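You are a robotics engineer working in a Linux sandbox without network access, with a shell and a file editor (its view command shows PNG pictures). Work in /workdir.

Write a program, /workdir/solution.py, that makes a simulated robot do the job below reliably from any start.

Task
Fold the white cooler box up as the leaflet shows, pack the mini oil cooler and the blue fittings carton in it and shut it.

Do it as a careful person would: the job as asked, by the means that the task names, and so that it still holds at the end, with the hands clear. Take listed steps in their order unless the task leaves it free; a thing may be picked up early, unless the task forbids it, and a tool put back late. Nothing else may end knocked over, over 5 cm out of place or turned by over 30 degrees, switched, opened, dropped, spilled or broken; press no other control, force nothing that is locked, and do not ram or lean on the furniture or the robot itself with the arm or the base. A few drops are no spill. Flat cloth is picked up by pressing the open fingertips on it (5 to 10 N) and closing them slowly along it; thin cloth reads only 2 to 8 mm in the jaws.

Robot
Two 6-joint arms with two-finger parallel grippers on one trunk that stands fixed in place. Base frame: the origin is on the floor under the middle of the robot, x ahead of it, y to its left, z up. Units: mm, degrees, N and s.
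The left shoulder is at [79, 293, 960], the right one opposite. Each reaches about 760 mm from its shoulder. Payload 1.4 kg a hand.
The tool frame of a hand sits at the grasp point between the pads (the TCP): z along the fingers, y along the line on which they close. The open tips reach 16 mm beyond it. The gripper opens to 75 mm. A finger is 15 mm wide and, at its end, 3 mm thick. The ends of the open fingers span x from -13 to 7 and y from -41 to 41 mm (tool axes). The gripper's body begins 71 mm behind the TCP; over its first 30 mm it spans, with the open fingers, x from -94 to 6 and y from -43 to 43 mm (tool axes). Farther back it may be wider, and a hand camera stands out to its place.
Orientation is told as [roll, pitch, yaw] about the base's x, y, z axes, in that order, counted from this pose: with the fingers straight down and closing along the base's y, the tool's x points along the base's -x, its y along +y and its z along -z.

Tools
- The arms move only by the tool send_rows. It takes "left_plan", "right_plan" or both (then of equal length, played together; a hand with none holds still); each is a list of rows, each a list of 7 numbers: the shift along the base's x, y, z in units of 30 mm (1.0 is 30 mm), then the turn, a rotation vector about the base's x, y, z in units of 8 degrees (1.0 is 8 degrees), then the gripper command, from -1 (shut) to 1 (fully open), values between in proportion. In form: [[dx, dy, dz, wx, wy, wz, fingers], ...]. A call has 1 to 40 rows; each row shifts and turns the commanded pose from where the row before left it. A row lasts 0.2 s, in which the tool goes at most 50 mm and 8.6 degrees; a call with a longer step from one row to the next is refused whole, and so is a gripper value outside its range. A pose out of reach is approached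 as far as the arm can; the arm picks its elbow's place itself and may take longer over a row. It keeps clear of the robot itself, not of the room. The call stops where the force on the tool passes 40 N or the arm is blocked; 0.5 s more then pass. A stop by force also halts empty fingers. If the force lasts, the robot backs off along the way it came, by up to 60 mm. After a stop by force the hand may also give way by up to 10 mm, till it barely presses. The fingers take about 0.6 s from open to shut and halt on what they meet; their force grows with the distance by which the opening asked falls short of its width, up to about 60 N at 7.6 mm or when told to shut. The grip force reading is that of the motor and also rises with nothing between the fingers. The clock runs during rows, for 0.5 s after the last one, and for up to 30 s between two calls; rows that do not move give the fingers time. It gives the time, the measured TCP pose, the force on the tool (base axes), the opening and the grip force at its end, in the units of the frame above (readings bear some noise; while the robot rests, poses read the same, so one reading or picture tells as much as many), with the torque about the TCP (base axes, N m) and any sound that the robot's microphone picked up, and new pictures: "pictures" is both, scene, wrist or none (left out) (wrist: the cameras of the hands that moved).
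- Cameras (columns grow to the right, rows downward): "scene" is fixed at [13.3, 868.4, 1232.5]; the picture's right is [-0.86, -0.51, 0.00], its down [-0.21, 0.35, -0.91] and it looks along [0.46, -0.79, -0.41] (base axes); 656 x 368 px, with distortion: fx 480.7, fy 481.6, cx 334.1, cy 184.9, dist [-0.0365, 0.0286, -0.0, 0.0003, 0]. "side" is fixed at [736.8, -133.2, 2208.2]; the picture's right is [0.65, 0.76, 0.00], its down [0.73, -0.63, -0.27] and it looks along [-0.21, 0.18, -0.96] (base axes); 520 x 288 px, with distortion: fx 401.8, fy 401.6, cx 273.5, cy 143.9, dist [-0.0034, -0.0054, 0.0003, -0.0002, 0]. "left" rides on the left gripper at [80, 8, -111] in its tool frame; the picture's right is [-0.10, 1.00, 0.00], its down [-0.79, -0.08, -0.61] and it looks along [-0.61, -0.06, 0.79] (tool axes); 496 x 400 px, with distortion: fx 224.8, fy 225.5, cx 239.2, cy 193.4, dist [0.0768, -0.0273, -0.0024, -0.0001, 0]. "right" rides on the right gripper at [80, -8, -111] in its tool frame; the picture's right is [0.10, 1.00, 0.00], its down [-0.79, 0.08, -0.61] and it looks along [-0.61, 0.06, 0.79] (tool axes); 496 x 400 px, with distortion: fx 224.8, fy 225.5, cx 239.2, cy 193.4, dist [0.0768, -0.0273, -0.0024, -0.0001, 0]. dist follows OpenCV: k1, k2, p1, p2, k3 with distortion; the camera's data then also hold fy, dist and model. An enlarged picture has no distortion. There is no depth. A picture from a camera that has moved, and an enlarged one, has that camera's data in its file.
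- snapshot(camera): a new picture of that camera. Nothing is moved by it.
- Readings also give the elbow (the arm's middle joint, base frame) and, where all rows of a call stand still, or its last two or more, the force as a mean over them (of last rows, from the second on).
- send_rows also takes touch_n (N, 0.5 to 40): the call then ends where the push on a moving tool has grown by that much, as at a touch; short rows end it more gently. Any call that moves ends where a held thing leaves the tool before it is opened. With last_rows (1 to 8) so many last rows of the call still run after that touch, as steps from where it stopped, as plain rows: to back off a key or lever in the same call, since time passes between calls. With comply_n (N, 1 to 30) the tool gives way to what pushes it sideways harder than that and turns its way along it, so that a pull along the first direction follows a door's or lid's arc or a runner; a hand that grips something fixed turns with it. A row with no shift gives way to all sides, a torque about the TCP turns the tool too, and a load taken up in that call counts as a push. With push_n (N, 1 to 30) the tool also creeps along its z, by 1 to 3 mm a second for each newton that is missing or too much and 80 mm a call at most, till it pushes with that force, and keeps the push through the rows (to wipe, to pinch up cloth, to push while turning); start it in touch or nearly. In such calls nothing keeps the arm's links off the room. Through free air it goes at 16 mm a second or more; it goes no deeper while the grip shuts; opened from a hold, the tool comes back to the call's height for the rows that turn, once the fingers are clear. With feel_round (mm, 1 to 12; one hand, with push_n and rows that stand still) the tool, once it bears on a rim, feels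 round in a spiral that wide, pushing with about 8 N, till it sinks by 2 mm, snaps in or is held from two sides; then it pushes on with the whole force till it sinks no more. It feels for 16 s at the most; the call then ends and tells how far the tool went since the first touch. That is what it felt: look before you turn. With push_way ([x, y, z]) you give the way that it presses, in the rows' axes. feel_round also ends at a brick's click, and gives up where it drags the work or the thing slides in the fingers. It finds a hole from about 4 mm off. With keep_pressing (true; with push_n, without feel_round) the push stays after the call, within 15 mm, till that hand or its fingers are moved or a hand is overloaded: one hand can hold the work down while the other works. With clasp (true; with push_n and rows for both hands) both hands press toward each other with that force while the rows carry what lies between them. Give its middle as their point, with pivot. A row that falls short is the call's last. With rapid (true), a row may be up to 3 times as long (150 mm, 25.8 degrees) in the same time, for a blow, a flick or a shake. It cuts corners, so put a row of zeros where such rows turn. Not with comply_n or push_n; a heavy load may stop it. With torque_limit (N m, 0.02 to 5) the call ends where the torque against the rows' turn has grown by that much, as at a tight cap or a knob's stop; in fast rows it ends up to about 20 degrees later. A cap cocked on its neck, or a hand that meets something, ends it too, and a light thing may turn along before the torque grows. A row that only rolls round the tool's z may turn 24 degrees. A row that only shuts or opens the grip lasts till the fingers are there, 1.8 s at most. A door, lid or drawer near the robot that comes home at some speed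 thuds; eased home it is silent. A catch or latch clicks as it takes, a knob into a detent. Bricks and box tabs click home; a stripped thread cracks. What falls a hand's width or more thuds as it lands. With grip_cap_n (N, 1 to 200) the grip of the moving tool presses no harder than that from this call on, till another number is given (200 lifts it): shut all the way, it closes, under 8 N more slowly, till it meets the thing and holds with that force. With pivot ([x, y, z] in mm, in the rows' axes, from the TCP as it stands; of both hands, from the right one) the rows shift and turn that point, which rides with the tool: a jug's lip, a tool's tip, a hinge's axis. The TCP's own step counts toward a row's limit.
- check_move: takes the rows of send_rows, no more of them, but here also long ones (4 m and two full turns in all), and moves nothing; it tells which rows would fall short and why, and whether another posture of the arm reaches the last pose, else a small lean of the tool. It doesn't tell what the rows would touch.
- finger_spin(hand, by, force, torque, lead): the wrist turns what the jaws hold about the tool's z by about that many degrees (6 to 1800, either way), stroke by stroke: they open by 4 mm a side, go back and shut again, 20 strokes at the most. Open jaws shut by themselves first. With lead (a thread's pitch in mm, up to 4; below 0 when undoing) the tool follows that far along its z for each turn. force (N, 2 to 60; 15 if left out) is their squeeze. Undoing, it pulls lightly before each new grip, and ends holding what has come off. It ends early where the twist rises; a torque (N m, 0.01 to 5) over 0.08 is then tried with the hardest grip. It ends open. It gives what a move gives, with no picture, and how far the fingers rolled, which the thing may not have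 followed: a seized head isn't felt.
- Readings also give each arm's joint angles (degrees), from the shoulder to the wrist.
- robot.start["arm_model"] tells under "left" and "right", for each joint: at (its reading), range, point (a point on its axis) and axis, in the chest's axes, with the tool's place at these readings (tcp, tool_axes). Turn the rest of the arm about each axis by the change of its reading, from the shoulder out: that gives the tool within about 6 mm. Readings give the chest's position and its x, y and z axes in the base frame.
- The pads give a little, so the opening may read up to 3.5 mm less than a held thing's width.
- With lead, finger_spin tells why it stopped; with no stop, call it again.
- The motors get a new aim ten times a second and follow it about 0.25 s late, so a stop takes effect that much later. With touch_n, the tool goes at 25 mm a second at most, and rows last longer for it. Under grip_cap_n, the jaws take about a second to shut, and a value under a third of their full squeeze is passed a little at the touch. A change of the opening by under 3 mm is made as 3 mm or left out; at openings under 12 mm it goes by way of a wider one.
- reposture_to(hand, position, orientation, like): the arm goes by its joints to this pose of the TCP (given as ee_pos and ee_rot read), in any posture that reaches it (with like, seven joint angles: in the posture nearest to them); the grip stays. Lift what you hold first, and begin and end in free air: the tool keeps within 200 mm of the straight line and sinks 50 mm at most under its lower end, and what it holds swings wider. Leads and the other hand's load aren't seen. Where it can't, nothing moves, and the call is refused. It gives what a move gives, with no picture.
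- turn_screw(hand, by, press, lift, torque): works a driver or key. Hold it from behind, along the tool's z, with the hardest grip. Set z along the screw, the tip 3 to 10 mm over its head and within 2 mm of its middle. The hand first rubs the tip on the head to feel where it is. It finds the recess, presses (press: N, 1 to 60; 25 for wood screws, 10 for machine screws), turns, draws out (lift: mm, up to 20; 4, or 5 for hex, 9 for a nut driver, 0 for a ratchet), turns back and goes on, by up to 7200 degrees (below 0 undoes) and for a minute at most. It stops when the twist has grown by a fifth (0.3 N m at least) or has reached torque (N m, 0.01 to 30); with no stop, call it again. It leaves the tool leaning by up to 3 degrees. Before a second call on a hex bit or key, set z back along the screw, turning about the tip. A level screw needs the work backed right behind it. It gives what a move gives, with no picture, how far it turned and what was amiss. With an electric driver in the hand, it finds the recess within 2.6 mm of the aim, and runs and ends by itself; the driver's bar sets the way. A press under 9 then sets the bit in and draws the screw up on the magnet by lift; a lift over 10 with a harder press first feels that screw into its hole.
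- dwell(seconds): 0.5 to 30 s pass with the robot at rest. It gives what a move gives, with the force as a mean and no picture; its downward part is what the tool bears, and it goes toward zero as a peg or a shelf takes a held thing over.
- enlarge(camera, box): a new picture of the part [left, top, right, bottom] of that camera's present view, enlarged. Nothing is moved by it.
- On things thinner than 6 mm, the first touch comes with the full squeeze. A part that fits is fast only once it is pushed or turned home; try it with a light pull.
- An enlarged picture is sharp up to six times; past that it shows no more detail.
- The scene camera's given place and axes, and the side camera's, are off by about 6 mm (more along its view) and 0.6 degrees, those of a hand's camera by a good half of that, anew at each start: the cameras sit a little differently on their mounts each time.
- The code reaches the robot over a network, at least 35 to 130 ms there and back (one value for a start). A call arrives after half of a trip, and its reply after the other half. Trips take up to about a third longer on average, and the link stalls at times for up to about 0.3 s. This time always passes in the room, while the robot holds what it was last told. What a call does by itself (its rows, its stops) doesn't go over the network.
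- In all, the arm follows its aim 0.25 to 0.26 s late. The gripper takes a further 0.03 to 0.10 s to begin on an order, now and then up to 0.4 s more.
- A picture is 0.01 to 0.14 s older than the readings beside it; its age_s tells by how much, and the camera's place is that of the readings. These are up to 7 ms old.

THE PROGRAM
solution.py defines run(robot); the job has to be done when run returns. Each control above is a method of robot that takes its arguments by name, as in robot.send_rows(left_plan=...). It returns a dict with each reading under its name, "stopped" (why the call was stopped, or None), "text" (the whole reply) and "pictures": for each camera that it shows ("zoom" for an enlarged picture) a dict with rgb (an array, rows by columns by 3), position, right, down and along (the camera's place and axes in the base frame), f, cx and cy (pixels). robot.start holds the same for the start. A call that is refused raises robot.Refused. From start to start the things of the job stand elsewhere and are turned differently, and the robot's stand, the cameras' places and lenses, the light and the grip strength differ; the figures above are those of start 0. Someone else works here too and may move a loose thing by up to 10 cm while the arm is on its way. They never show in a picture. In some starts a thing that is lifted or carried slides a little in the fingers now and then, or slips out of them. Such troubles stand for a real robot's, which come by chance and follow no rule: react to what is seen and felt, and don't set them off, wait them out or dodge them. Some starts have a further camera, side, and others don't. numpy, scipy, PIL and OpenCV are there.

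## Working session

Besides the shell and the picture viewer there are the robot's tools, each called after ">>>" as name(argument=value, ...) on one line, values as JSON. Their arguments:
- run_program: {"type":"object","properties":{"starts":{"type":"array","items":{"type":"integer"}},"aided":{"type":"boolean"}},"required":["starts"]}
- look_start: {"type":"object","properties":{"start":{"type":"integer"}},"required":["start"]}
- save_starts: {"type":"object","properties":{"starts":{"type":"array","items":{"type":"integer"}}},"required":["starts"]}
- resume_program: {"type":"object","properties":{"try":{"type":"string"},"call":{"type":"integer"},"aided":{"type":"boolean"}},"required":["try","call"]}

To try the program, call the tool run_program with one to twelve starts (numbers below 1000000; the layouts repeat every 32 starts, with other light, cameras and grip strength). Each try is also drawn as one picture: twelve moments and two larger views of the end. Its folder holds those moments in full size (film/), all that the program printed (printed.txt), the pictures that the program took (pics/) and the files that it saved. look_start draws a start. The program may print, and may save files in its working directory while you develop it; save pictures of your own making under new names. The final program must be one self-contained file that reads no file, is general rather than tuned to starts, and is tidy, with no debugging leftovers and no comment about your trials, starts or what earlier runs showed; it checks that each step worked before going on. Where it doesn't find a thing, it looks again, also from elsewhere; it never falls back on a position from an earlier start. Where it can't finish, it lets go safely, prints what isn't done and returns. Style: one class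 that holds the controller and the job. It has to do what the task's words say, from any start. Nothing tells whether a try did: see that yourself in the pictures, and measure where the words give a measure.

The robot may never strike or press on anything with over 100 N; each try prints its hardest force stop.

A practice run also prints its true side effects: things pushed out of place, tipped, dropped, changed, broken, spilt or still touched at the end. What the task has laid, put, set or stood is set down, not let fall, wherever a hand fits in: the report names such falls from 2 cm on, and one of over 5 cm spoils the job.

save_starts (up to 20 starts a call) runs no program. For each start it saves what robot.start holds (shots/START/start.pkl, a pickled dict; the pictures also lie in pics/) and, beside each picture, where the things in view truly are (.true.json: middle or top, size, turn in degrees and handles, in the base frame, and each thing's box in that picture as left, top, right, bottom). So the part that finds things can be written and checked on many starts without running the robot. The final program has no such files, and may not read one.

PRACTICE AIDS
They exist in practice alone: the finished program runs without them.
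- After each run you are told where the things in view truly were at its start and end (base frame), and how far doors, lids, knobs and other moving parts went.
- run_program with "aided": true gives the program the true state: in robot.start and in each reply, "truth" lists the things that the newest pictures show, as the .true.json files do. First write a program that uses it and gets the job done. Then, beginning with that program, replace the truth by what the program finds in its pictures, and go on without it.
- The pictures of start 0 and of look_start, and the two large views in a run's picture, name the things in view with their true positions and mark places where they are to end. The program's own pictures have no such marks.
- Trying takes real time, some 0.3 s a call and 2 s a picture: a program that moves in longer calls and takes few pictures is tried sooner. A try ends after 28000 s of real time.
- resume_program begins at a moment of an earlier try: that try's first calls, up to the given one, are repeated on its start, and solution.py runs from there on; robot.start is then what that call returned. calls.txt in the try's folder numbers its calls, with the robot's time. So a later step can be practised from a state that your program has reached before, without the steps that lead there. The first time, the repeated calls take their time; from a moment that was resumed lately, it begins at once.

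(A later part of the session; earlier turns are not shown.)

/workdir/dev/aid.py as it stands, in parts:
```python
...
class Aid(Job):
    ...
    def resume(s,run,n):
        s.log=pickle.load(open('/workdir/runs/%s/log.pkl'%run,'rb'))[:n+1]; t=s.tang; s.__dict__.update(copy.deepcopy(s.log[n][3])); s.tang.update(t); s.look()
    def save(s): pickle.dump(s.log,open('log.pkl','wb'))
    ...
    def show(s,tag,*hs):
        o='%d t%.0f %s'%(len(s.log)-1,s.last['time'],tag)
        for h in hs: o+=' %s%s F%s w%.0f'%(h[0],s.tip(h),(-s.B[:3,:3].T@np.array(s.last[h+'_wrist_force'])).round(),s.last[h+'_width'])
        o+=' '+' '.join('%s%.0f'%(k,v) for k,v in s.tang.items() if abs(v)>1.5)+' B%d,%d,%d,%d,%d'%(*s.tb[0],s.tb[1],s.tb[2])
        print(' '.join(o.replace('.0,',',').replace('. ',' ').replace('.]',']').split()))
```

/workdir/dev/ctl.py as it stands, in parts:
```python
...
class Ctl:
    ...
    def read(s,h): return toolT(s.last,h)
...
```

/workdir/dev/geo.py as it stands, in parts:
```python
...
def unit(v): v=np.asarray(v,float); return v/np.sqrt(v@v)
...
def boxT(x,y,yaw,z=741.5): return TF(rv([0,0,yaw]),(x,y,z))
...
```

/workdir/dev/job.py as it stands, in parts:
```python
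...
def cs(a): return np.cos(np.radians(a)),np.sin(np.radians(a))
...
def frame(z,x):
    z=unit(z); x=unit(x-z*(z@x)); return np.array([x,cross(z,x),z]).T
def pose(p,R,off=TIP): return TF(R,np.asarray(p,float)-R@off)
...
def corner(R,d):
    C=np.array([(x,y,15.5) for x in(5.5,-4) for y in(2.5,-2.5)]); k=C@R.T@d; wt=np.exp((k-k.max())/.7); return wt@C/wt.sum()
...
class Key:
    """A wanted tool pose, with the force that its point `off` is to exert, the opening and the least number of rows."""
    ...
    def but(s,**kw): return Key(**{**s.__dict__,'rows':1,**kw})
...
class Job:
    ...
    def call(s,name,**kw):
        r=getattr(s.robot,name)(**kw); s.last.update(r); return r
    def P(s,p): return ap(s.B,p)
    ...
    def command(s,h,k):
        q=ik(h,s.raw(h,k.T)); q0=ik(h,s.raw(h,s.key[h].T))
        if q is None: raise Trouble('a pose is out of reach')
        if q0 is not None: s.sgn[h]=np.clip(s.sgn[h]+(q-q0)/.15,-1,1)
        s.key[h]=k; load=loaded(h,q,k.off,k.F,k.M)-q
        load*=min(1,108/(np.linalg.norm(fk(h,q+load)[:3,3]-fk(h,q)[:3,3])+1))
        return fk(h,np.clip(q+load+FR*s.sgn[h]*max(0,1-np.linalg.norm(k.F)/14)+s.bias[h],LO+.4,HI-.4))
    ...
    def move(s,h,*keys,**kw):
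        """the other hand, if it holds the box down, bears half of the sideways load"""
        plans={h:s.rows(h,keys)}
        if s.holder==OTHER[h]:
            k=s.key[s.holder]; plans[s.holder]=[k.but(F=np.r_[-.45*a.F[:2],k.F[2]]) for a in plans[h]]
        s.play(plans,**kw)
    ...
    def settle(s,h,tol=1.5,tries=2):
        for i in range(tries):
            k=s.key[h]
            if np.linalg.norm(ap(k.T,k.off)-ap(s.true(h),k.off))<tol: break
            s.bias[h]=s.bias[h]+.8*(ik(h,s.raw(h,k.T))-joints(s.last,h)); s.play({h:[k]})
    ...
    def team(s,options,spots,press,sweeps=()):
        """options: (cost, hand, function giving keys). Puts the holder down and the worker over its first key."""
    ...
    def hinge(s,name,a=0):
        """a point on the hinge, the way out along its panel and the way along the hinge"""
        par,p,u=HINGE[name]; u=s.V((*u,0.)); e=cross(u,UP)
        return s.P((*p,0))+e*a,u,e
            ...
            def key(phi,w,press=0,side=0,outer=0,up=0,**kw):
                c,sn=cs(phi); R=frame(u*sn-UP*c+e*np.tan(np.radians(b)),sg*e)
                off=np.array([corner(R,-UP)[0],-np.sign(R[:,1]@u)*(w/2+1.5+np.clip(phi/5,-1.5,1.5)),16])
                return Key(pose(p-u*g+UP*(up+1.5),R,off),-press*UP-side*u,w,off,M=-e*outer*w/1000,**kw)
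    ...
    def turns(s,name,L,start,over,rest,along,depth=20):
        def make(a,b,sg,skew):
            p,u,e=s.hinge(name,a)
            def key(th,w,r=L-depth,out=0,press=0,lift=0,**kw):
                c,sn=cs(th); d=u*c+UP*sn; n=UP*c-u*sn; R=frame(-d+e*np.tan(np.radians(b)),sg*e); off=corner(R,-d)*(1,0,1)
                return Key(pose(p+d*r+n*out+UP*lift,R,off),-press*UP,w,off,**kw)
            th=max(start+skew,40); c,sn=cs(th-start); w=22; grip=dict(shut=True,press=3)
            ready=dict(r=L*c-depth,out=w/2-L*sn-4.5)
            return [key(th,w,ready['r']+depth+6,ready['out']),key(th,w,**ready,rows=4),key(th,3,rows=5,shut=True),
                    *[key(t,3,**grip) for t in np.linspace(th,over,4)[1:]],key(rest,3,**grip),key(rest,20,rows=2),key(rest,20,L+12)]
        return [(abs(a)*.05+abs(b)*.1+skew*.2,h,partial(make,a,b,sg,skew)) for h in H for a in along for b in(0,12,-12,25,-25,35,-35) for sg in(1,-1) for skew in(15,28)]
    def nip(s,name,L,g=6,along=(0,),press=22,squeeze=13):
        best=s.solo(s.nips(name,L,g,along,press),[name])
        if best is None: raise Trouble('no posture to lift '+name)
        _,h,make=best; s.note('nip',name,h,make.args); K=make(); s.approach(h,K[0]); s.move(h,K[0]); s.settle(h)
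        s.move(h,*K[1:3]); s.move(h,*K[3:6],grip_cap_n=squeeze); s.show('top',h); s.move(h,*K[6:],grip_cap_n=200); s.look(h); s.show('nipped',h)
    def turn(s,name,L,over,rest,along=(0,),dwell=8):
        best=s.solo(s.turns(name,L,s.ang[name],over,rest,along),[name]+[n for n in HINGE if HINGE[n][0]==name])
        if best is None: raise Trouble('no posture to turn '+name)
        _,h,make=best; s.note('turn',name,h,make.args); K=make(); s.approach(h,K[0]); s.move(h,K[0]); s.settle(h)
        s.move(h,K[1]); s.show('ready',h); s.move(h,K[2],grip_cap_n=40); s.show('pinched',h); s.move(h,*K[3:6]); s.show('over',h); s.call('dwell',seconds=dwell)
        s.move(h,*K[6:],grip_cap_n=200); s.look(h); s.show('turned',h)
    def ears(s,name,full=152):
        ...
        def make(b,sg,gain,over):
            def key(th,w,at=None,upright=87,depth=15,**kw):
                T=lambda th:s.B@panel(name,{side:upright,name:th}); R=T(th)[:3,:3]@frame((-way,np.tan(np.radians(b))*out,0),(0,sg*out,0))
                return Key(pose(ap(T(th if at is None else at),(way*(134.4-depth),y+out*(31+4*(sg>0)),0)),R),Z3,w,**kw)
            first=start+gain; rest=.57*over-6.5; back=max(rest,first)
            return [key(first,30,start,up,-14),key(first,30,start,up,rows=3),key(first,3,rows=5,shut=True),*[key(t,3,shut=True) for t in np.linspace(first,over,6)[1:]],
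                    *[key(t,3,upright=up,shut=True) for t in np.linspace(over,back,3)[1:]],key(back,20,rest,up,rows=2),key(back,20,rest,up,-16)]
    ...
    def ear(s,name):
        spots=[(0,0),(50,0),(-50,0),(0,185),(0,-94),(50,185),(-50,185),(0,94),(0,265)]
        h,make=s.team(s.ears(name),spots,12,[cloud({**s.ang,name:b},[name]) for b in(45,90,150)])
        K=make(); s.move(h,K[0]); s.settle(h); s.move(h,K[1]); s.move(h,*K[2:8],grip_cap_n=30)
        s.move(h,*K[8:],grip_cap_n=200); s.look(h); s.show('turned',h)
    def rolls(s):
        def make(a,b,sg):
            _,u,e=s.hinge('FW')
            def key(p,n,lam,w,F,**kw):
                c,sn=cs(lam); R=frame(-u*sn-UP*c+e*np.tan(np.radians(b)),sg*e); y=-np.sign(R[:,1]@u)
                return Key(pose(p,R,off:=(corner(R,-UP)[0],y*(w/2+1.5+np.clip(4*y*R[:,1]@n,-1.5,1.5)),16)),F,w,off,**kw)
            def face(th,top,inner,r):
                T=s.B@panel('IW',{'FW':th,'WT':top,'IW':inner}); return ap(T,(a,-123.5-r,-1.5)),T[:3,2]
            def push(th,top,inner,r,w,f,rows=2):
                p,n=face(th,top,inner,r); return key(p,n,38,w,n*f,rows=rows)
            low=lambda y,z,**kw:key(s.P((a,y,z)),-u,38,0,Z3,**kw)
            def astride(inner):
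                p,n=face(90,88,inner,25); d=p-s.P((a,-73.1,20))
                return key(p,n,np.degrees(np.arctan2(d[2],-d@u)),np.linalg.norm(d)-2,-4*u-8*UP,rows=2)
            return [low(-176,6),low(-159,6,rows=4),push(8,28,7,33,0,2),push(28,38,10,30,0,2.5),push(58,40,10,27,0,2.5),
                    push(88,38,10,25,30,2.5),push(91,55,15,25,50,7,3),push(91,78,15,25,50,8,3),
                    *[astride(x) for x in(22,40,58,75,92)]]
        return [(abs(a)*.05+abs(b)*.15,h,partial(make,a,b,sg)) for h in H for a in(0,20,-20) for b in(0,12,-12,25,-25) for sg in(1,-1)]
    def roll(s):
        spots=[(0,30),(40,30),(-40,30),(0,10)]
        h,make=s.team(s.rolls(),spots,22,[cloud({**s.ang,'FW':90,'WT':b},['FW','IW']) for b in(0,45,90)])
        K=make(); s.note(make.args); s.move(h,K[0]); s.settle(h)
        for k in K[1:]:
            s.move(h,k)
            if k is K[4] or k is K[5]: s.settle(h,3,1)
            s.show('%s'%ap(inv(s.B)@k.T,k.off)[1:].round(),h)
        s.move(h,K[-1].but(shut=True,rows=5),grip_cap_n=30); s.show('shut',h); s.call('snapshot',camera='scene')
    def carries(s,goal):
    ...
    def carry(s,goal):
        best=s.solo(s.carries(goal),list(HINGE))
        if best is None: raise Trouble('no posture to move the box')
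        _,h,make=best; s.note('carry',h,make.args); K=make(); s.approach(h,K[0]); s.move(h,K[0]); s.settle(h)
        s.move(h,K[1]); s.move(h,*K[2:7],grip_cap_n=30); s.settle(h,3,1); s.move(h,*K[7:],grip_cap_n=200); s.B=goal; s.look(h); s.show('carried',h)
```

View /workdir/runs/043_start10/film.png

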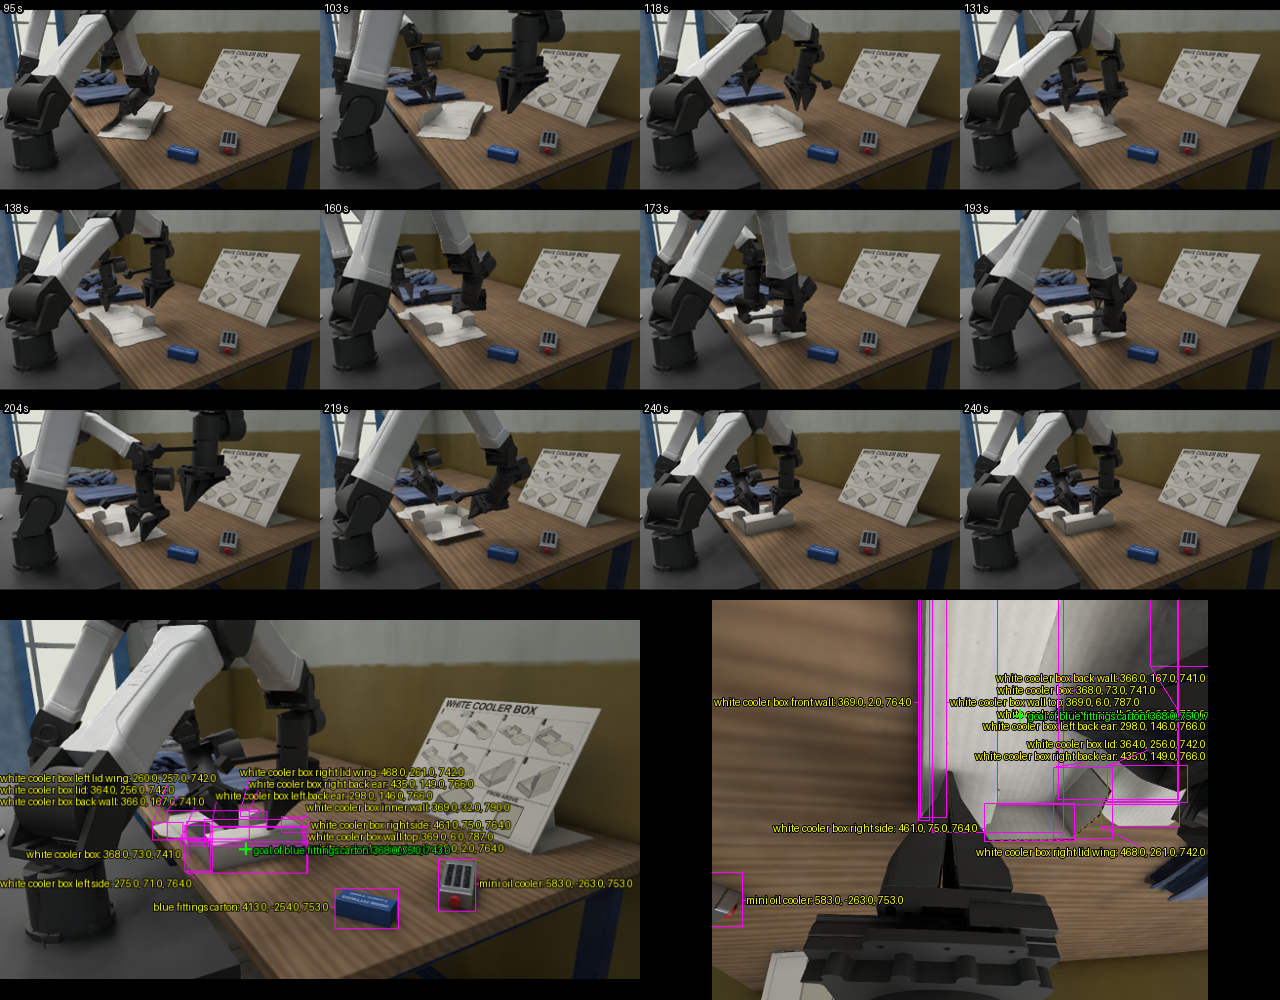

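```bash
cd /workdir
python - <<'E'
s=open('dev/job.py').read()
a=s.index("            def push(th,top,inner,r,w,f,rows=2):"); b=s.index("        return [(abs(a)*.05+abs(b)*.15,h,partial(make,a,b,sg))")
s=s[:a]+"""            def push(th,top,inner,r,f,lam=38,out=None,hold=0):
                p,n=face(th,top,inner,r); w=0 if out is None else((s.P((a,-73.1-out,0))-p)@u)/cs(lam)[0]
                return key(p,n,lam,w,n*f-u*hold,rows=2)
            low=lambda y,z,**kw:key(s.P((a,y,z)),-u,38,0,Z3,**kw)
            return [low(-176,6),low(-159,6,rows=4),push(8,7,29,33,2),push(28,12,38,30,2.5),push(58,12,38,27,2.5),push(88,11,36,25,3),
                    push(91,11,55,25,6,25,9),push(91,11,79,25,7,15,7,1.5),push(91,14,103,25,7,15,3,3),push(91,20,122,25,6,10,0,3),push(91,45,118,25,3,3,0,3)]
"""+s[b:]
s=s.replace("""            if k is K[4] or k is K[5]: s.settle(h,3,1)
""","""            if K.index(k) in(4,5,6,7): s.show('pre',h); s.settle(h,4,1)
""")
s=s.replace("""s.move(h,K[-1].but(shut=True,rows=5),grip_cap_n=30); s.show('shut',h); s.call('snapshot',camera='scene')""","""s.move(h,K[-1].but(shut=True,rows=5),grip_cap_n=30); s.show('shut',h)""")
open('dev/job.py','w').write(s)
E
cat > solution.py <<'E'
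import sys; sys.path.insert(0,'/workdir/dev')
from aid import *
def run(robot):
    s=Aid(robot); s.resume('037_start10',91)
    try:
        s.roll()
    except Trouble as e: print('TROUBLE',e)
    finally: s.save()
E
python dev/dry.py 10 037_start10 91 | tail -12
```

```text
   team right cost 8 gap 50 holder [-0.  30.   1.5] [ 2.8 -1.9 -9.4] -22.0
   (0, 25, 1)
dry ok 15 calls, sim 20 s, cpu 1 s
```

>>> resume_program(try="037_start10", call=91, aided=true)

```text
start 10: the program ran to its end; ended at 233 s after 19 calls; force stops 0; side effects: parcel is still touched; parcel inner is still touched; picture: runs/044_start10/film.png
truly, at the start (base frame, mm): white cooler box middle [433.0, -16.0, 741.0], turned -72.0 degrees; mini oil cooler middle [583.0, -263.0, 753.0], turned 40.0 degrees; white cooler box inside top [435.0, -15.0, 743.0], turned -72.0 degrees; blue fittings carton middle [413.0, -254.0, 753.0], turned 122.0 degrees; folded blue t-shirt middle [482.0, 516.0, 769.0], turned -89.0 degrees; folded blue t-shirt middle [490.0, 507.0, 749.0], turned -91.0 degrees; white cooler box right front ear middle [377.0, -154.0, 741.0], turned to -0.0 degrees (shut 90.0, open 0.0); white cooler box inner wall middle [295.0, -61.0, 741.0], turned to 0.0 degrees (shut 90.0, open 0.0); white cooler box wall top middle [319.0, -53.0, 741.0], turned to -0.0 degrees (shut 90.0, open 0.0); white cooler box right side middle [469.0, -124.0, 741.0], turned to 0.0 degrees (shut 90.0, open 0.0); white cooler box front wall middle [344.0, -45.0, 741.0], turned to -0.0 degrees (shut 90.0, open 0.0); white cooler box left side middle [397.0, 93.0, 741.0], turned to 0.0 degrees (shut 90.0, open 0.0); white cooler box left back ear middle [486.0,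 122.0, 741.0], turned to 0.0 degrees (shut 90.0, open 0.0); white cooler box left front ear middle [306.0, 62.0, 741.0], turned to -0.0 degrees (shut 90.0, open 0.0); white cooler box right back ear middle [558.0, -94.0, 741.0], turned to 0.0 degrees (shut 90.0, open 0.0); white cooler box left lid wing middle [577.0, 142.0, 741.0], turned to 0.0 degrees (shut 90.0, open 0.0)
truly, at the end (base frame, mm): white cooler box middle [367.0, 45.0, 741.0], turned -1.0 degrees; mini oil cooler middle [583.0, -263.0, 753.0], turned 40.0 degrees; white cooler box inside top [368.0, 47.0, 743.0], turned -1.0 degrees; blue fittings carton middle [413.0, -254.0, 753.0], turned 122.0 degrees; white cooler box wall top middle [366.0, -24.0, 790.0], turned to 14.8 degrees (shut 90.0, open 0.0); white cooler box inner wall middle [366.0, -1.0, 797.0], turned to 63.1 degrees (shut 90.0, open 0.0); white cooler box front wall middle [366.0, -26.0, 764.0], turned to 92.8 degrees (shut 90.0, open 0.0); white cooler box back wall middle [370.0, 139.0, 741.0], turned to 0.1 degrees (shut 90.0, open 0.0); white cooler box right front ear middle [435.0, -19.0, 769.0], turned to 102.5 degrees (shut 90.0, open 0.0); white cooler box left back ear middle [297.0, 120.0, 769.0], turned to 77.2 degrees (shut 90.0, open 0.0); white cooler box right back ear middle [441.0, 117.0, 769.0], turned to 76.0 degrees (shut 90.0, open 0.0); white cooler box left side middle [271.0, 47.0, 764.0], turned to 77.9 degrees (shut 90.0, open 0.0); white cooler box left front ear middle [297.0, -15.0, 769.0], turned to 102.4 degrees (shut 90.0, open 0.0); white cooler box right side middle [464.0, 42.0, 764.0], turned to 77.9 degrees (shut 90.0, open 0.0); white cooler box lid middle [372.0, 228.0, 742.0], turned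 to -0.1 degrees (shut 90.0, open 0.0); white cooler box left lid wing middle [268.0, 233.0, 742.0], turned to 0.3 degrees (shut 90.0, open 0.0)
truly, parts that move: white cooler box right front ear turns from 90 (shut) to 0 (open) degrees: -0 at the start, -0 to 102.5 on the way, 102.5 at the end; white cooler box inner wall turns from 90 (shut) to 0 (open) degrees: 0 at the start, 0 to 71.4 on the way, 63.1 at the end; white cooler box wall top turns from 90 (shut) to 0 (open) degrees: -0 at the start, -0 to 16.7 on the way, 14.8 at the end; white cooler box right side turns from 90 (shut) to 0 (open) degrees: 0 at the start, 0 to 78.5 on the way, 77.9 at the end; white cooler box front wall turns from 90 (shut) to 0 (open) degrees: -0 at the start, -0.1 to 92.8 on the way, 92.8 at the end; white cooler box left side turns from 90 (shut) to 0 (open) degrees: 0 at the start, 0 to 80.6 on the way, 77.9 at the end; white cooler box left back ear turns from 90 (shut) to 0 (open) degrees: 0 at the start, 0 to 77.3 on the way, 77.2 at the end; white cooler box left front ear turns from 90 (shut) to 0 (open) degrees: -0 at the start, -0 to 102.4 on the way, 102.4 at the end
   team right cost 8 gap 51 holder [ 0.  30.   1.5] [ 3.  -6.3 -7.2] -22.0
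   (20, 0, 1)
98 t220 [-159 6] r[ 22.8 -158.8 6.4] F[ 0 0 -0] w0 LS81 RS78 LF77 RF76 LB77 RB76 WT3 IW20 B367,45,741,-1,0
99 t221 [-148 30] r[ 23.2 -146.4 32.2] F[1 2 2] w0 LS81 RS78 LF77 RF76 LB77 RB76 FW9 WT8 IW31 B367,45,741,-1,0
100 t222 [-124 55] r[ 22.9 -125.8 53.8] F[1 4 1] w0 LS81 RS78 LF77 RF76 LB77 RB76 FW22 WT13 IW41 B367,45,741,-1,0
101 t224 pre r[ 22.3 -90.6 70.8] F[ 1 3 -1] w0 LS78 RS76 LF80 RF79 LB77 RB76 FW57 WT12 IW38 B367,45,741,-1,0
101 t224 [-91 71] r[ 22.3 -90.6 70.8] F[ 1 3 -1] w0 LS78 RS76 LF80 RF79 LB77 RB76 FW57 WT12 IW38 B367,45,741,-1,0
102 t224 pre r[ 22.3 -53.7 70.9] F[ 2 3 -2] w0 LS77 RS75 LF90 RF90 LB77 RB76 FW89 WT11 IW36 B367,45,741,-1,0
102 t224 [-55 71] r[ 22.3 -53.7 70.9] F[ 2 3 -2] w0 LS77 RS75 LF90 RF90 LB77 RB76 FW89 WT11 IW36 B367,45,741,-1,0
103 t225 pre r[ 23.1 -42.3 65.5] F[ 2 2 -4] w39 LS77 RS75 LF101 RF100 LB77 RB76 FW93 WT15 IW45 B367,45,741,-1,0
104 t226 [-47 63] r[ 23.3 -42.4 64.3] F[-0 -1 -5] w39 LS77 RS75 LF101 RF100 LB77 RB76 FW93 WT15 IW46 B367,45,741,-1,0
105 t227 pre r[ 22.7 -41 58.3] F[ 1 2 -6] w36 LS77 RS76 LF100 RF100 LB77 RB76 FW93 WT17 IW56 B367,45,741,-1,0
106 t228 [-44 53] r[ 23.1 -40.8 57.7] F[ 2 2 -7] w37 LS77 RS76 LF100 RF100 LB77 RB76 FW93 WT17 IW58 B367,45,741,-1,0
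107 t229 [-46 41] r[ 23.4 -41.8 54.8] F[ -0 0 -10] w32 LS77 RS77 LF100 RF100 LB77 RB76 FW92 WT17 IW64 B367,45,741,-1,0
108 t230 [-52 32] r[ 23.6 -50.2 52 ] F[ 3 0 -12] w22 LS77 RS77 LF100 RF100 LB77 RB76 FW92 WT13 IW71 B367,45,741,-1,0
109 t231 [-58 26] r[ 23.8 -53.3 51.9] F[ 1 3 -10] w16 LS78 RS78 LF100 RF100 LB77 RB76 FW92 WT15 IW71 B367,45,741,-1,0
110 t233 shut r[ 23.6 -54.2 53.3] F[ 2 2 -11] w0 LS78 RS78 LF102 RF102 LB77 RB76 FW93 WT15 IW63 B367,45,741,-1,0
```

```bash
cd /workdir
cat > solution.py <<'E'
import sys; sys.path.insert(0,'/workdir/dev')
from aid import *
def presses(s,name):
    def make(b,sg,lam):
        p,u,e=s.hinge(name,0)
        def key(th,f,r=34,out=0):
            c,sn=cs(th); d=u*c+UP*sn; n=UP*c-u*sn; l=lam if th<140 else lam*.3; R=frame(-u*cs(l)[1]-UP*cs(l)[0]+e*np.tan(np.radians(b)),sg*e); off=corner(R,n)
            return Key(pose(p+d*r-n*(1.5+out),R,off),f*unit(n-UP*.4),0,off,rows=2)
        return [key(80,0,out=8),key(95,1),key(115,2),key(135,5),key(150,8),key(160,14),key(170,22)]
    return [(abs(b)*.1-lam*.2+10,h,partial(make,b,sg,lam)) for h in H for b in(0,15,-15) for sg in(1,-1) for lam in(25,15,8)]
def run(robot):
    s=Aid(robot); s.resume('033_start10',43)
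    try:
        h,make=s.team(presses(s,'RS'),[(0,185),(0,94),(-40,0)],16)
        K=make()
        for k in K: s.move(h,k); s.show('push',h)
        s.call('dwell',seconds=8); s.show('held',h)
        s.move(h,K[3].but(F=Z3),K[1].but(F=Z3),K[0]); s.show('back',h)
        s.move(h,*K[1:]); s.show('again',h); s.call('dwell',seconds=25); s.move(h,K[3].but(F=Z3),K[1].but(F=Z3),K[0]); s.show('back',h)
    except Trouble as e: print('TROUBLE',e)
    finally: s.save()
E
python dev/dry.py 10 033_start10 43 | tail -12
```

```text
   team right cost 11 gap 59 holder [ -0.  185.    1.5] [ 1.2  0.7 -9.9] -16.0
dry ok 15 calls, sim 52 s, cpu 1 s
```

>>> resume_program(try="033_start10", call=43, aided=true)

```text
start 10: the program ran to its end; ended at 98 s after 0 calls; force stops 0; side effects: none; picture: runs/045_start10/film.png
truly, at the start (base frame, mm): white cooler box middle [433.0, -16.0, 741.0], turned -72.0 degrees; mini oil cooler middle [583.0, -263.0, 753.0], turned 40.0 degrees; white cooler box inside top [435.0, -15.0, 743.0], turned -72.0 degrees; blue fittings carton middle [413.0, -254.0, 753.0], turned 122.0 degrees; folded blue t-shirt middle [482.0, 516.0, 769.0], turned -89.0 degrees; folded blue t-shirt middle [490.0, 507.0, 749.0], turned -91.0 degrees; white cooler box right front ear middle [377.0, -154.0, 741.0], turned to -0.0 degrees (shut 90.0, open 0.0); white cooler box inner wall middle [295.0, -61.0, 741.0], turned to 0.0 degrees (shut 90.0, open 0.0); white cooler box wall top middle [319.0, -53.0, 741.0], turned to -0.0 degrees (shut 90.0, open 0.0); white cooler box right side middle [469.0, -124.0, 741.0], turned to 0.0 degrees (shut 90.0, open 0.0); white cooler box front wall middle [344.0, -45.0, 741.0], turned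 to -0.0 degrees (shut 90.0, open 0.0); white cooler box left side middle [397.0, 93.0, 741.0], turned to 0.0 degrees (shut 90.0, open 0.0); white cooler box left back ear middle [486.0, 122.0, 741.0], turned to 0.0 degrees (shut 90.0, open 0.0); white cooler box left front ear middle [306.0, 62.0, 741.0], turned to -0.0 degrees (shut 90.0, open 0.0); white cooler box right back ear middle [558.0, -94.0, 741.0], turned to 0.0 degrees (shut 90.0, open 0.0); white cooler box left lid wing middle [577.0, 142.0, 741.0], turned to 0.0 degrees (shut 90.0, open 0.0)
truly, at the end (base frame, mm): white cooler box middle [421.0, 81.0, 742.0], turned -41.0 degrees; mini oil cooler middle [583.0, -263.0, 753.0], turned 40.0 degrees; white cooler box inside top [422.0, 83.0, 743.0], turned -41.0 degrees; blue fittings carton middle [413.0, -254.0, 753.0], turned 122.0 degrees; white cooler box left side middle [349.0, 144.0, 764.0], turned to 80.8 degrees (shut 90.0, open 0.0); white cooler box left front ear middle [285.0, 72.0, 764.0], turned to -1.1 degrees (shut 90.0, open 0.0); white cooler box left back ear middle [411.0, 215.0, 764.0], turned to -1.1 degrees (shut 90.0, open 0.0); white cooler box front wall middle [358.0, 11.0, 742.0], turned to 0.3 degrees (shut 90.0, open 0.0); white cooler box back wall middle [483.0, 152.0, 742.0], turned to -0.0 degrees (shut 90.0, open 0.0); white cooler box wall top middle [341.0, -9.0, 742.0], turned to -0.0 degrees (shut 90.0, open 0.0); white cooler box inner wall middle [324.0, -28.0, 742.0], turned to -0.0 degrees (shut 90.0, open 0.0); white cooler box left lid wing middle [466.0, 290.0, 742.0], turned to 0.1 degrees (shut 90.0, open 0.0); white cooler box right side middle [492.0, 18.0, 764.0], turned to 80.3 degrees (shut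 90.0, open 0.0); white cooler box right front ear middle [428.0, -55.0, 764.0], turned to -1.1 degrees (shut 90.0, open 0.0); white cooler box lid middle [542.0, 219.0, 742.0], turned to -0.0 degrees (shut 90.0, open 0.0); white cooler box right back ear middle [554.0, 88.0, 764.0], turned to -1.1 degrees (shut 90.0, open 0.0)
truly, parts that move: white cooler box right front ear turns from 90 (shut) to 0 (open) degrees: -0 at the start, -1.1 to -0 on the way, -1.1 at the end; white cooler box inner wall turns from 90 (shut) to 0 (open) degrees: 0 at the start, 0 to 0 on the way, -0 at the end; white cooler box wall top turns from 90 (shut) to 0 (open) degrees: -0 at the start, -0 to -0 on the way, -0 at the end; white cooler box right side turns from 90 (shut) to 0 (open) degrees: 0 at the start, 0 to 80.3 on the way, 80.3 at the end; white cooler box front wall turns from 90 (shut) to 0 (open) degrees: -0 at the start, -0 to 0.3 on the way, 0.3 at the end; white cooler box left side turns from 90 (shut) to 0 (open) degrees: 0 at the start, 0 to 80.8 on the way, 80.8 at the end; white cooler box left back ear turns from 90 (shut) to 0 (open) degrees: 0 at the start, -1.1 to 0 on the way, -1.1 at the end; white cooler box left front ear turns from 90 (shut) to 0 (open) degrees: -0 at the start, -1.1 to -0 on the way, -1.1 at the end
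TROUBLE no posture for both hands
```

```bash
cd /workdir; sed -i "s/presses(s,'RS'),\[(0,185),(0,94),(-40,0)\]/presses(s,'LS'),[(0,-94),(40,0),(0,94),(0,185),(0,-140)]/; s/for b in(0,15,-15)/for b in(0,15,-15,30,-30)/" solution.py; ANG="dict(RS=80,LS=80)" python dev/dry.py 10 033_start10 43 | tail -12
```

```text
   team left cost 11 gap 49 holder [ -0.  -94.    1.5] [ 0.1  1.4 -9.9] -16.0
dry ok 15 calls, sim 54 s, cpu 2 s
```

>>> resume_program(try="033_start10", call=43, aided=true)

```text
start 10: the program ran to its end; ended at 155 s after 15 calls; force stops 0; side effects: parcel front is still touched; picture: runs/046_start10/film.png
truly, at the start (base frame, mm): white cooler box middle [433.0, -16.0, 741.0], turned -72.0 degrees; mini oil cooler middle [583.0, -263.0, 753.0], turned 40.0 degrees; white cooler box inside top [435.0, -15.0, 743.0], turned -72.0 degrees; blue fittings carton middle [413.0, -254.0, 753.0], turned 122.0 degrees; folded blue t-shirt middle [482.0, 516.0, 769.0], turned -89.0 degrees; folded blue t-shirt middle [490.0, 507.0, 749.0], turned -91.0 degrees; white cooler box right front ear middle [377.0, -154.0, 741.0], turned to -0.0 degrees (shut 90.0, open 0.0); white cooler box inner wall middle [295.0, -61.0, 741.0], turned to 0.0 degrees (shut 90.0, open 0.0); white cooler box wall top middle [319.0, -53.0, 741.0], turned to -0.0 degrees (shut 90.0, open 0.0); white cooler box right side middle [469.0, -124.0, 741.0], turned to 0.0 degrees (shut 90.0, open 0.0); white cooler box front wall middle [344.0, -45.0, 741.0], turned to -0.0 degrees (shut 90.0, open 0.0); white cooler box left side middle [397.0, 93.0, 741.0], turned to 0.0 degrees (shut 90.0, open 0.0); white cooler box left back ear middle [486.0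, 122.0, 741.0], turned to 0.0 degrees (shut 90.0, open 0.0); white cooler box left front ear middle [306.0, 62.0, 741.0], turned to -0.0 degrees (shut 90.0, open 0.0); white cooler box right back ear middle [558.0, -94.0, 741.0], turned to 0.0 degrees (shut 90.0, open 0.0); white cooler box left lid wing middle [577.0, 142.0, 741.0], turned to 0.0 degrees (shut 90.0, open 0.0)
truly, at the end (base frame, mm): white cooler box middle [421.0, 81.0, 741.0], turned -42.0 degrees; mini oil cooler middle [583.0, -263.0, 753.0], turned 40.0 degrees; white cooler box inside top [422.0, 82.0, 743.0], turned -42.0 degrees; blue fittings carton middle [413.0, -254.0, 753.0], turned 122.0 degrees; white cooler box front wall middle [358.0, 10.0, 741.0], turned to -0.1 degrees (shut 90.0, open 0.0); white cooler box wall top middle [341.0, -9.0, 741.0], turned to 0.4 degrees (shut 90.0, open 0.0); white cooler box left side middle [351.0, 143.0, 764.0], turned to 85.0 degrees (shut 90.0, open 0.0); white cooler box inner wall middle [324.0, -28.0, 742.0], turned to -0.0 degrees (shut 90.0, open 0.0); white cooler box left front ear middle [286.0, 71.0, 764.0], turned to -0.8 degrees (shut 90.0, open 0.0); white cooler box right front ear middle [428.0, -55.0, 764.0], turned to -1.0 degrees (shut 90.0, open 0.0); white cooler box left back ear middle [413.0, 213.0, 764.0], turned to -0.8 degrees (shut 90.0, open 0.0); white cooler box right side middle [492.0, 18.0, 764.0], turned to 80.2 degrees (shut 90.0, open 0.0); white cooler box back wall middle [484.0, 151.0, 742.0], turned to 0.1 degrees (shut 90.0, open 0.0); white cooler box left lid wing middle [467.0, 289.0, 742.0], turned to 0.1 degrees (shut 90.0, open 0.0); white cooler box right back ear middle [555.0, 87.0, 764.0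], turned to -1.1 degrees (shut 90.0, open 0.0); white cooler box lid middle [543.0, 218.0, 742.0], turned to -0.1 degrees (shut 90.0, open 0.0)
truly, parts that move: white cooler box right front ear turns from 90 (shut) to 0 (open) degrees: -0 at the start, -1.1 to -0 on the way, -1 at the end; white cooler box inner wall turns from 90 (shut) to 0 (open) degrees: 0 at the start, 0 to 0 on the way, -0 at the end; white cooler box wall top turns from 90 (shut) to 0 (open) degrees: -0 at the start, -0 to 0.4 on the way, 0.4 at the end; white cooler box right side turns from 90 (shut) to 0 (open) degrees: 0 at the start, 0 to 80.3 on the way, 80.2 at the end; white cooler box front wall turns from 90 (shut) to 0 (open) degrees: -0 at the start, -0.1 to 0.3 on the way, -0.1 at the end; white cooler box left side turns from 90 (shut) to 0 (open) degrees: 0 at the start, 0 to 142.9 on the way, 85 at the end; white cooler box left back ear turns from 90 (shut) to 0 (open) degrees: 0 at the start, -12.7 to 0 on the way, -0.8 at the end; white cooler box left front ear turns from 90 (shut) to 0 (open) degrees: -0 at the start, -14.2 to -0 on the way, -0.8 at the end
   team left cost 11 gap 50 holder [ -0.  -94.    1.5] [ 0.1  1.4 -9.9] -16.0
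47 t107 push l[-108.1 -0.2 31 ] F[-0 -0 -0] w0 LS81 RS80 B421,81,741,-41,0
48 t108 push l[-90.2 0.9 33.3] F[ 3 0 -1] w0 LS89 RS80 B421,81,742,-41,0
49 t109 push l[-80.6 1 29.3] F[ 2 1 -1] w0 LS107 RS80 B421,81,741,-41,0
50 t110 push l[-70.4 1.1 21.8] F[ 3 1 -2] w0 LS134 RS80 B421,81,741,-41,0
51 t111 push l[-68.3 1.9 19.6] F[ 5 1 -8] w0 LS138 RS80 LF-4 LB-3 B421,81,741,-41,0
52 t112 push l[-67.7 2.2 17.7] F[ 5 -1 -13] w0 LS141 RS80 LF-8 LB-8 B421,81,741,-41,0
53 t113 push l[-68.9 2.1 15.2] F[ 8 0 -28] w0 LS143 RS80 LF-13 LB-13 B421,81,741,-41,0
54 t122 held l[-68.4 2.6 15.2] F[ 7 -2 -27] w0 LS143 RS80 LF-14 LB-13 B421,81,741,-42,0
55 t124 back l[-107.7 -1.4 30.2] F[-1 -1 0] w0 LS85 RS80 B421,81,741,-42,0
56 t127 again l[-69.6 3 14.9] F[ 7 -1 -28] w0 LS142 RS80 LF-9 LB-9 B421,81,741,-42,0
58 t155 back l[-108.9 -1.5 30.8] F[-1 -1 0] w0 LS85 RS80 B421,81,741,-42,0
```

```bash
cd /workdir
python - <<'E'
s=open('dev/job.py').read()
s=s.replace("""                    *[key(t,3,**grip) for t in np.linspace(th,over,4)[1:]],key(rest,3,**grip),key(rest,20,rows=2),key(rest,20,L+12)]""",
"""                    *[key(t,3,**grip) for t in np.linspace(th,over-6,3)[1:]],key(over,3,shut=True,press=26,rows=4),key(over-8,3,**grip,rows=3),key(rest,3,**grip),key(rest,20,rows=2),key(rest,20,L+12)]""")
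s=s.replace("""s.move(h,K[1]); s.show('ready',h); s.move(h,K[2],grip_cap_n=40); s.show('pinched',h); s.move(h,*K[3:6]); s.show('over',h)""","""s.move(h,K[1]); s.move(h,*K[2:6],grip_cap_n=50); s.show('over',h)""")
s=s.replace("def turn(s,name,L,over,rest,along=(0,),dwell=8)","def turn(s,name,L,over,rest,along=(0,),dwell=6)")
s=s.replace("""s.move(h,*K[2:8],grip_cap_n=30)
""","""s.move(h,*K[2:8],grip_cap_n=30); s.call('dwell',seconds=4)
""")
s=s.replace("rest=.57*over-6.5; back","rest=.57*over-2; back").replace("upright=87","upright=88")
s=s.replace("""            if K.index(k) in(4,5,6,7): s.show('pre',h); s.settle(h,4,1)
""","""            if K.index(k) in(4,5,6,7): s.settle(h,4,1)
""")
open('dev/job.py','w').write(s)
E
cat > solution.py <<'E'
import sys; sys.path.insert(0,'/workdir/dev')
from aid import *
def run(robot):
    s=Aid(robot); s.resume('033_start10',43)
    try:
        for n in('LS','RS'): s.turn(n,45,145,85,(0,48,-48))
        s.nip('IW',43.1,g=10,along=(15,-15,0),press=24)
        s.carry(boxT(368,55,0))
        for n in('RF','LF','LB','RB'):
            if s.ang[n]<70: s.ear(n)
        s.roll()
    except Trouble as e: print('TROUBLE',e)
    finally: s.save()
E
ANG="dict(RS=80,LS=80)" python dev/dry.py 10 033_start10 43 | tail -12
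```

```text
   turn LS right (0, 25, -1, 15)
   turn RS right (0, -25, 1, 15)
   nip IW left (15, 0, 1, 50)
   carry left ('LS', 20, 0, 1)
   team right cost 9 gap 74 holder [  0.  185.    1.5] [ 1.4 -0.3 -9.9] -12.0
   team right cost 0 gap 63 holder [  0.  185.    1.5] [ 1.4 -0.3 -9.9] -12.0
   team left cost 16 gap 51 holder [ -0.  -94.    1.5] [ 2.3  6.5 -7.2] -12.0
   team left cost 11 gap 70 holder [ -0.  -94.    1.5] [ 4.   3.4 -8.5] -12.0
   team right cost 6 gap 55 holder [-0.  30.   1.5] [ 2.2 -4.8 -8.5] -22.0
   (0, 0, 1)
dry ok 73 calls, sim 167 s, cpu 12 s
```

>>> resume_program(try="033_start10", call=43, aided=true)

```text
start 10: the program ran to its end; ended at 182 s after 42 calls; force stops 1, the hardest at 40 N; side effects: parcel right front ear is still touched; picture: runs/047_start10/film.png
truly, at the start (base frame, mm): white cooler box middle [433.0, -16.0, 741.0], turned -72.0 degrees; mini oil cooler middle [583.0, -263.0, 753.0], turned 40.0 degrees; white cooler box inside top [435.0, -15.0, 743.0], turned -72.0 degrees; blue fittings carton middle [413.0, -254.0, 753.0], turned 122.0 degrees; folded blue t-shirt middle [482.0, 516.0, 769.0], turned -89.0 degrees; folded blue t-shirt middle [490.0, 507.0, 749.0], turned -91.0 degrees; white cooler box right front ear middle [377.0, -154.0, 741.0], turned to -0.0 degrees (shut 90.0, open 0.0); white cooler box inner wall middle [295.0, -61.0, 741.0], turned to 0.0 degrees (shut 90.0, open 0.0); white cooler box wall top middle [319.0, -53.0, 741.0], turned to -0.0 degrees (shut 90.0, open 0.0); white cooler box right side middle [469.0, -124.0, 741.0], turned to 0.0 degrees (shut 90.0, open 0.0); white cooler box front wall middle [344.0, -45.0, 741.0], turned to -0.0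 degrees (shut 90.0, open 0.0); white cooler box left side middle [397.0, 93.0, 741.0], turned to 0.0 degrees (shut 90.0, open 0.0); white cooler box left back ear middle [486.0, 122.0, 741.0], turned to 0.0 degrees (shut 90.0, open 0.0); white cooler box left front ear middle [306.0, 62.0, 741.0], turned to -0.0 degrees (shut 90.0, open 0.0); white cooler box right back ear middle [558.0, -94.0, 741.0], turned to 0.0 degrees (shut 90.0, open 0.0); white cooler box left lid wing middle [577.0, 142.0, 741.0], turned to 0.0 degrees (shut 90.0, open 0.0)
truly, at the end (base frame, mm): white cooler box middle [359.0, 60.0, 744.0], turned -4.0 degrees; mini oil cooler middle [583.0, -263.0, 753.0], turned 40.0 degrees; white cooler box inside top [359.0, 61.0, 745.0], turned -4.0 degrees; blue fittings carton middle [413.0, -254.0, 753.0], turned 122.0 degrees; white cooler box lid middle [372.0, 242.0, 742.0], turned to 0.0 degrees (shut 90.0, open 0.0); white cooler box right front ear middle [435.0, -40.0, 769.0], turned to 22.4 degrees (shut 90.0, open 0.0); white cooler box lid flap middle [378.0, 327.0, 742.0], turned to 0.4 degrees (shut 90.0, open 0.0); white cooler box front wall middle [353.0, -34.0, 746.0], turned to -0.2 degrees (shut 90.0, open 0.0); white cooler box wall top middle [351.0, -60.0, 747.0], turned to 5.9 degrees (shut 90.0, open 0.0); white cooler box back wall middle [366.0, 154.0, 741.0], turned to 1.6 degrees (shut 90.0, open 0.0); white cooler box inner wall middle [349.0, -84.0, 756.0], turned to 16.0 degrees (shut 90.0, open 0.0); white cooler box left lid wing middle [269.0, 253.0, 742.0], turned to 0.3 degrees (shut 90.0, open 0.0); white cooler box right side middle [452.0, 54.0, 766.0], turned to 85.3 degrees (shut 90.0, open 0.0); white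 cooler box right lid wing middle [476.0, 238.0, 742.0], turned to 0.4 degrees (shut 90.0, open 0.0); white cooler box left back ear middle [270.0, 160.0, 763.0], turned to -4.5 degrees (shut 90.0, open 0.0); white cooler box right back ear middle [461.0, 147.0, 763.0], turned to -5.1 degrees (shut 90.0, open 0.0)
truly, parts that move: white cooler box right front ear turns from 90 (shut) to 0 (open) degrees: -0 at the start, -16.7 to 22.4 on the way, 22.4 at the end; white cooler box inner wall turns from 90 (shut) to 0 (open) degrees: 0 at the start, 0 to 43 on the way, 16 at the end; white cooler box wall top turns from 90 (shut) to 0 (open) degrees: -0 at the start, -0 to 13.9 on the way, 5.9 at the end; white cooler box right side turns from 90 (shut) to 0 (open) degrees: 0 at the start, 0 to 143.7 on the way, 85.3 at the end; white cooler box front wall turns from 90 (shut) to 0 (open) degrees: -0 at the start, -0.3 to 0.4 on the way, -0.2 at the end; white cooler box left side turns from 90 (shut) to 0 (open) degrees: 0 at the start, 0 to 143.5 on the way, 84.8 at the end; white cooler box left back ear turns from 90 (shut) to 0 (open) degrees: 0 at the start, -16.6 to 0 on the way, -4.5 at the end; white cooler box left front ear turns from 90 (shut) to 0 (open) degrees: -0 at the start, -16.1 to -0 on the way, -4 at the end
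   turn LS right (0, 25, -1, 15)
50 t108 over r[-71 -1.6 10.8] F[ -0 1 -18] w2 LS142 RS80 LF-9 LB-9 B420,83,741,-41,0
52 t118 turned r[-95.2 -1.5 53.8] F[-0 -1 1] w20 LS85 RS80 LF-4 LB-4 B419,83,742,-42,0
   turn RS right (0, -25, 1, 15)
59 t129 over r[67.9 -2.1 8.6] F[ -0 0 -19] w2 LS85 RS142 LF-4 RF-9 LB-4 RB-9 B415,84,741,-42,0
61 t139 turned r[96.2 -0.9 52.4] F[-1 -2 0] w20 LS85 RS86 LF-4 RF-5 LB-4 RB-5 B416,85,742,-41,0
   nip IW left (15, 0, 1, 50)
68 t151 top l[ -13.6 -111.3 -5.4] F[ 3 7 -20] w43 LS85 RS85 LF-4 RF-5 LB-4 RB-5 WT14 IW43 B416,83,742,-41,0
69 t154 nipped l[ -14 -110.7 39.2] F[ 1 -0 0] w68 LS85 RS85 LF-4 RF-5 LB-4 RB-5 WT6 IW16 B415,85,742,-42,0
   carry left ('LS', 20, 0, 1)
77 t167 carried l[-94.5 15.3 63 ] F[-0 0 1] w22 LS85 RS85 LF-4 RF-5 LB-4 RB-5 WT6 IW16 B366,57,742,0,0
   team right cost 5 gap 60 holder [  0.  185.    1.5] [ 1.4 -0.3 -9.9] -12.0
TROUBLE stopped in row 13 (left hand): the force on the tool passed its limit at 40 N (the readings are from after the stop); the commanded pose is now the measured one
```

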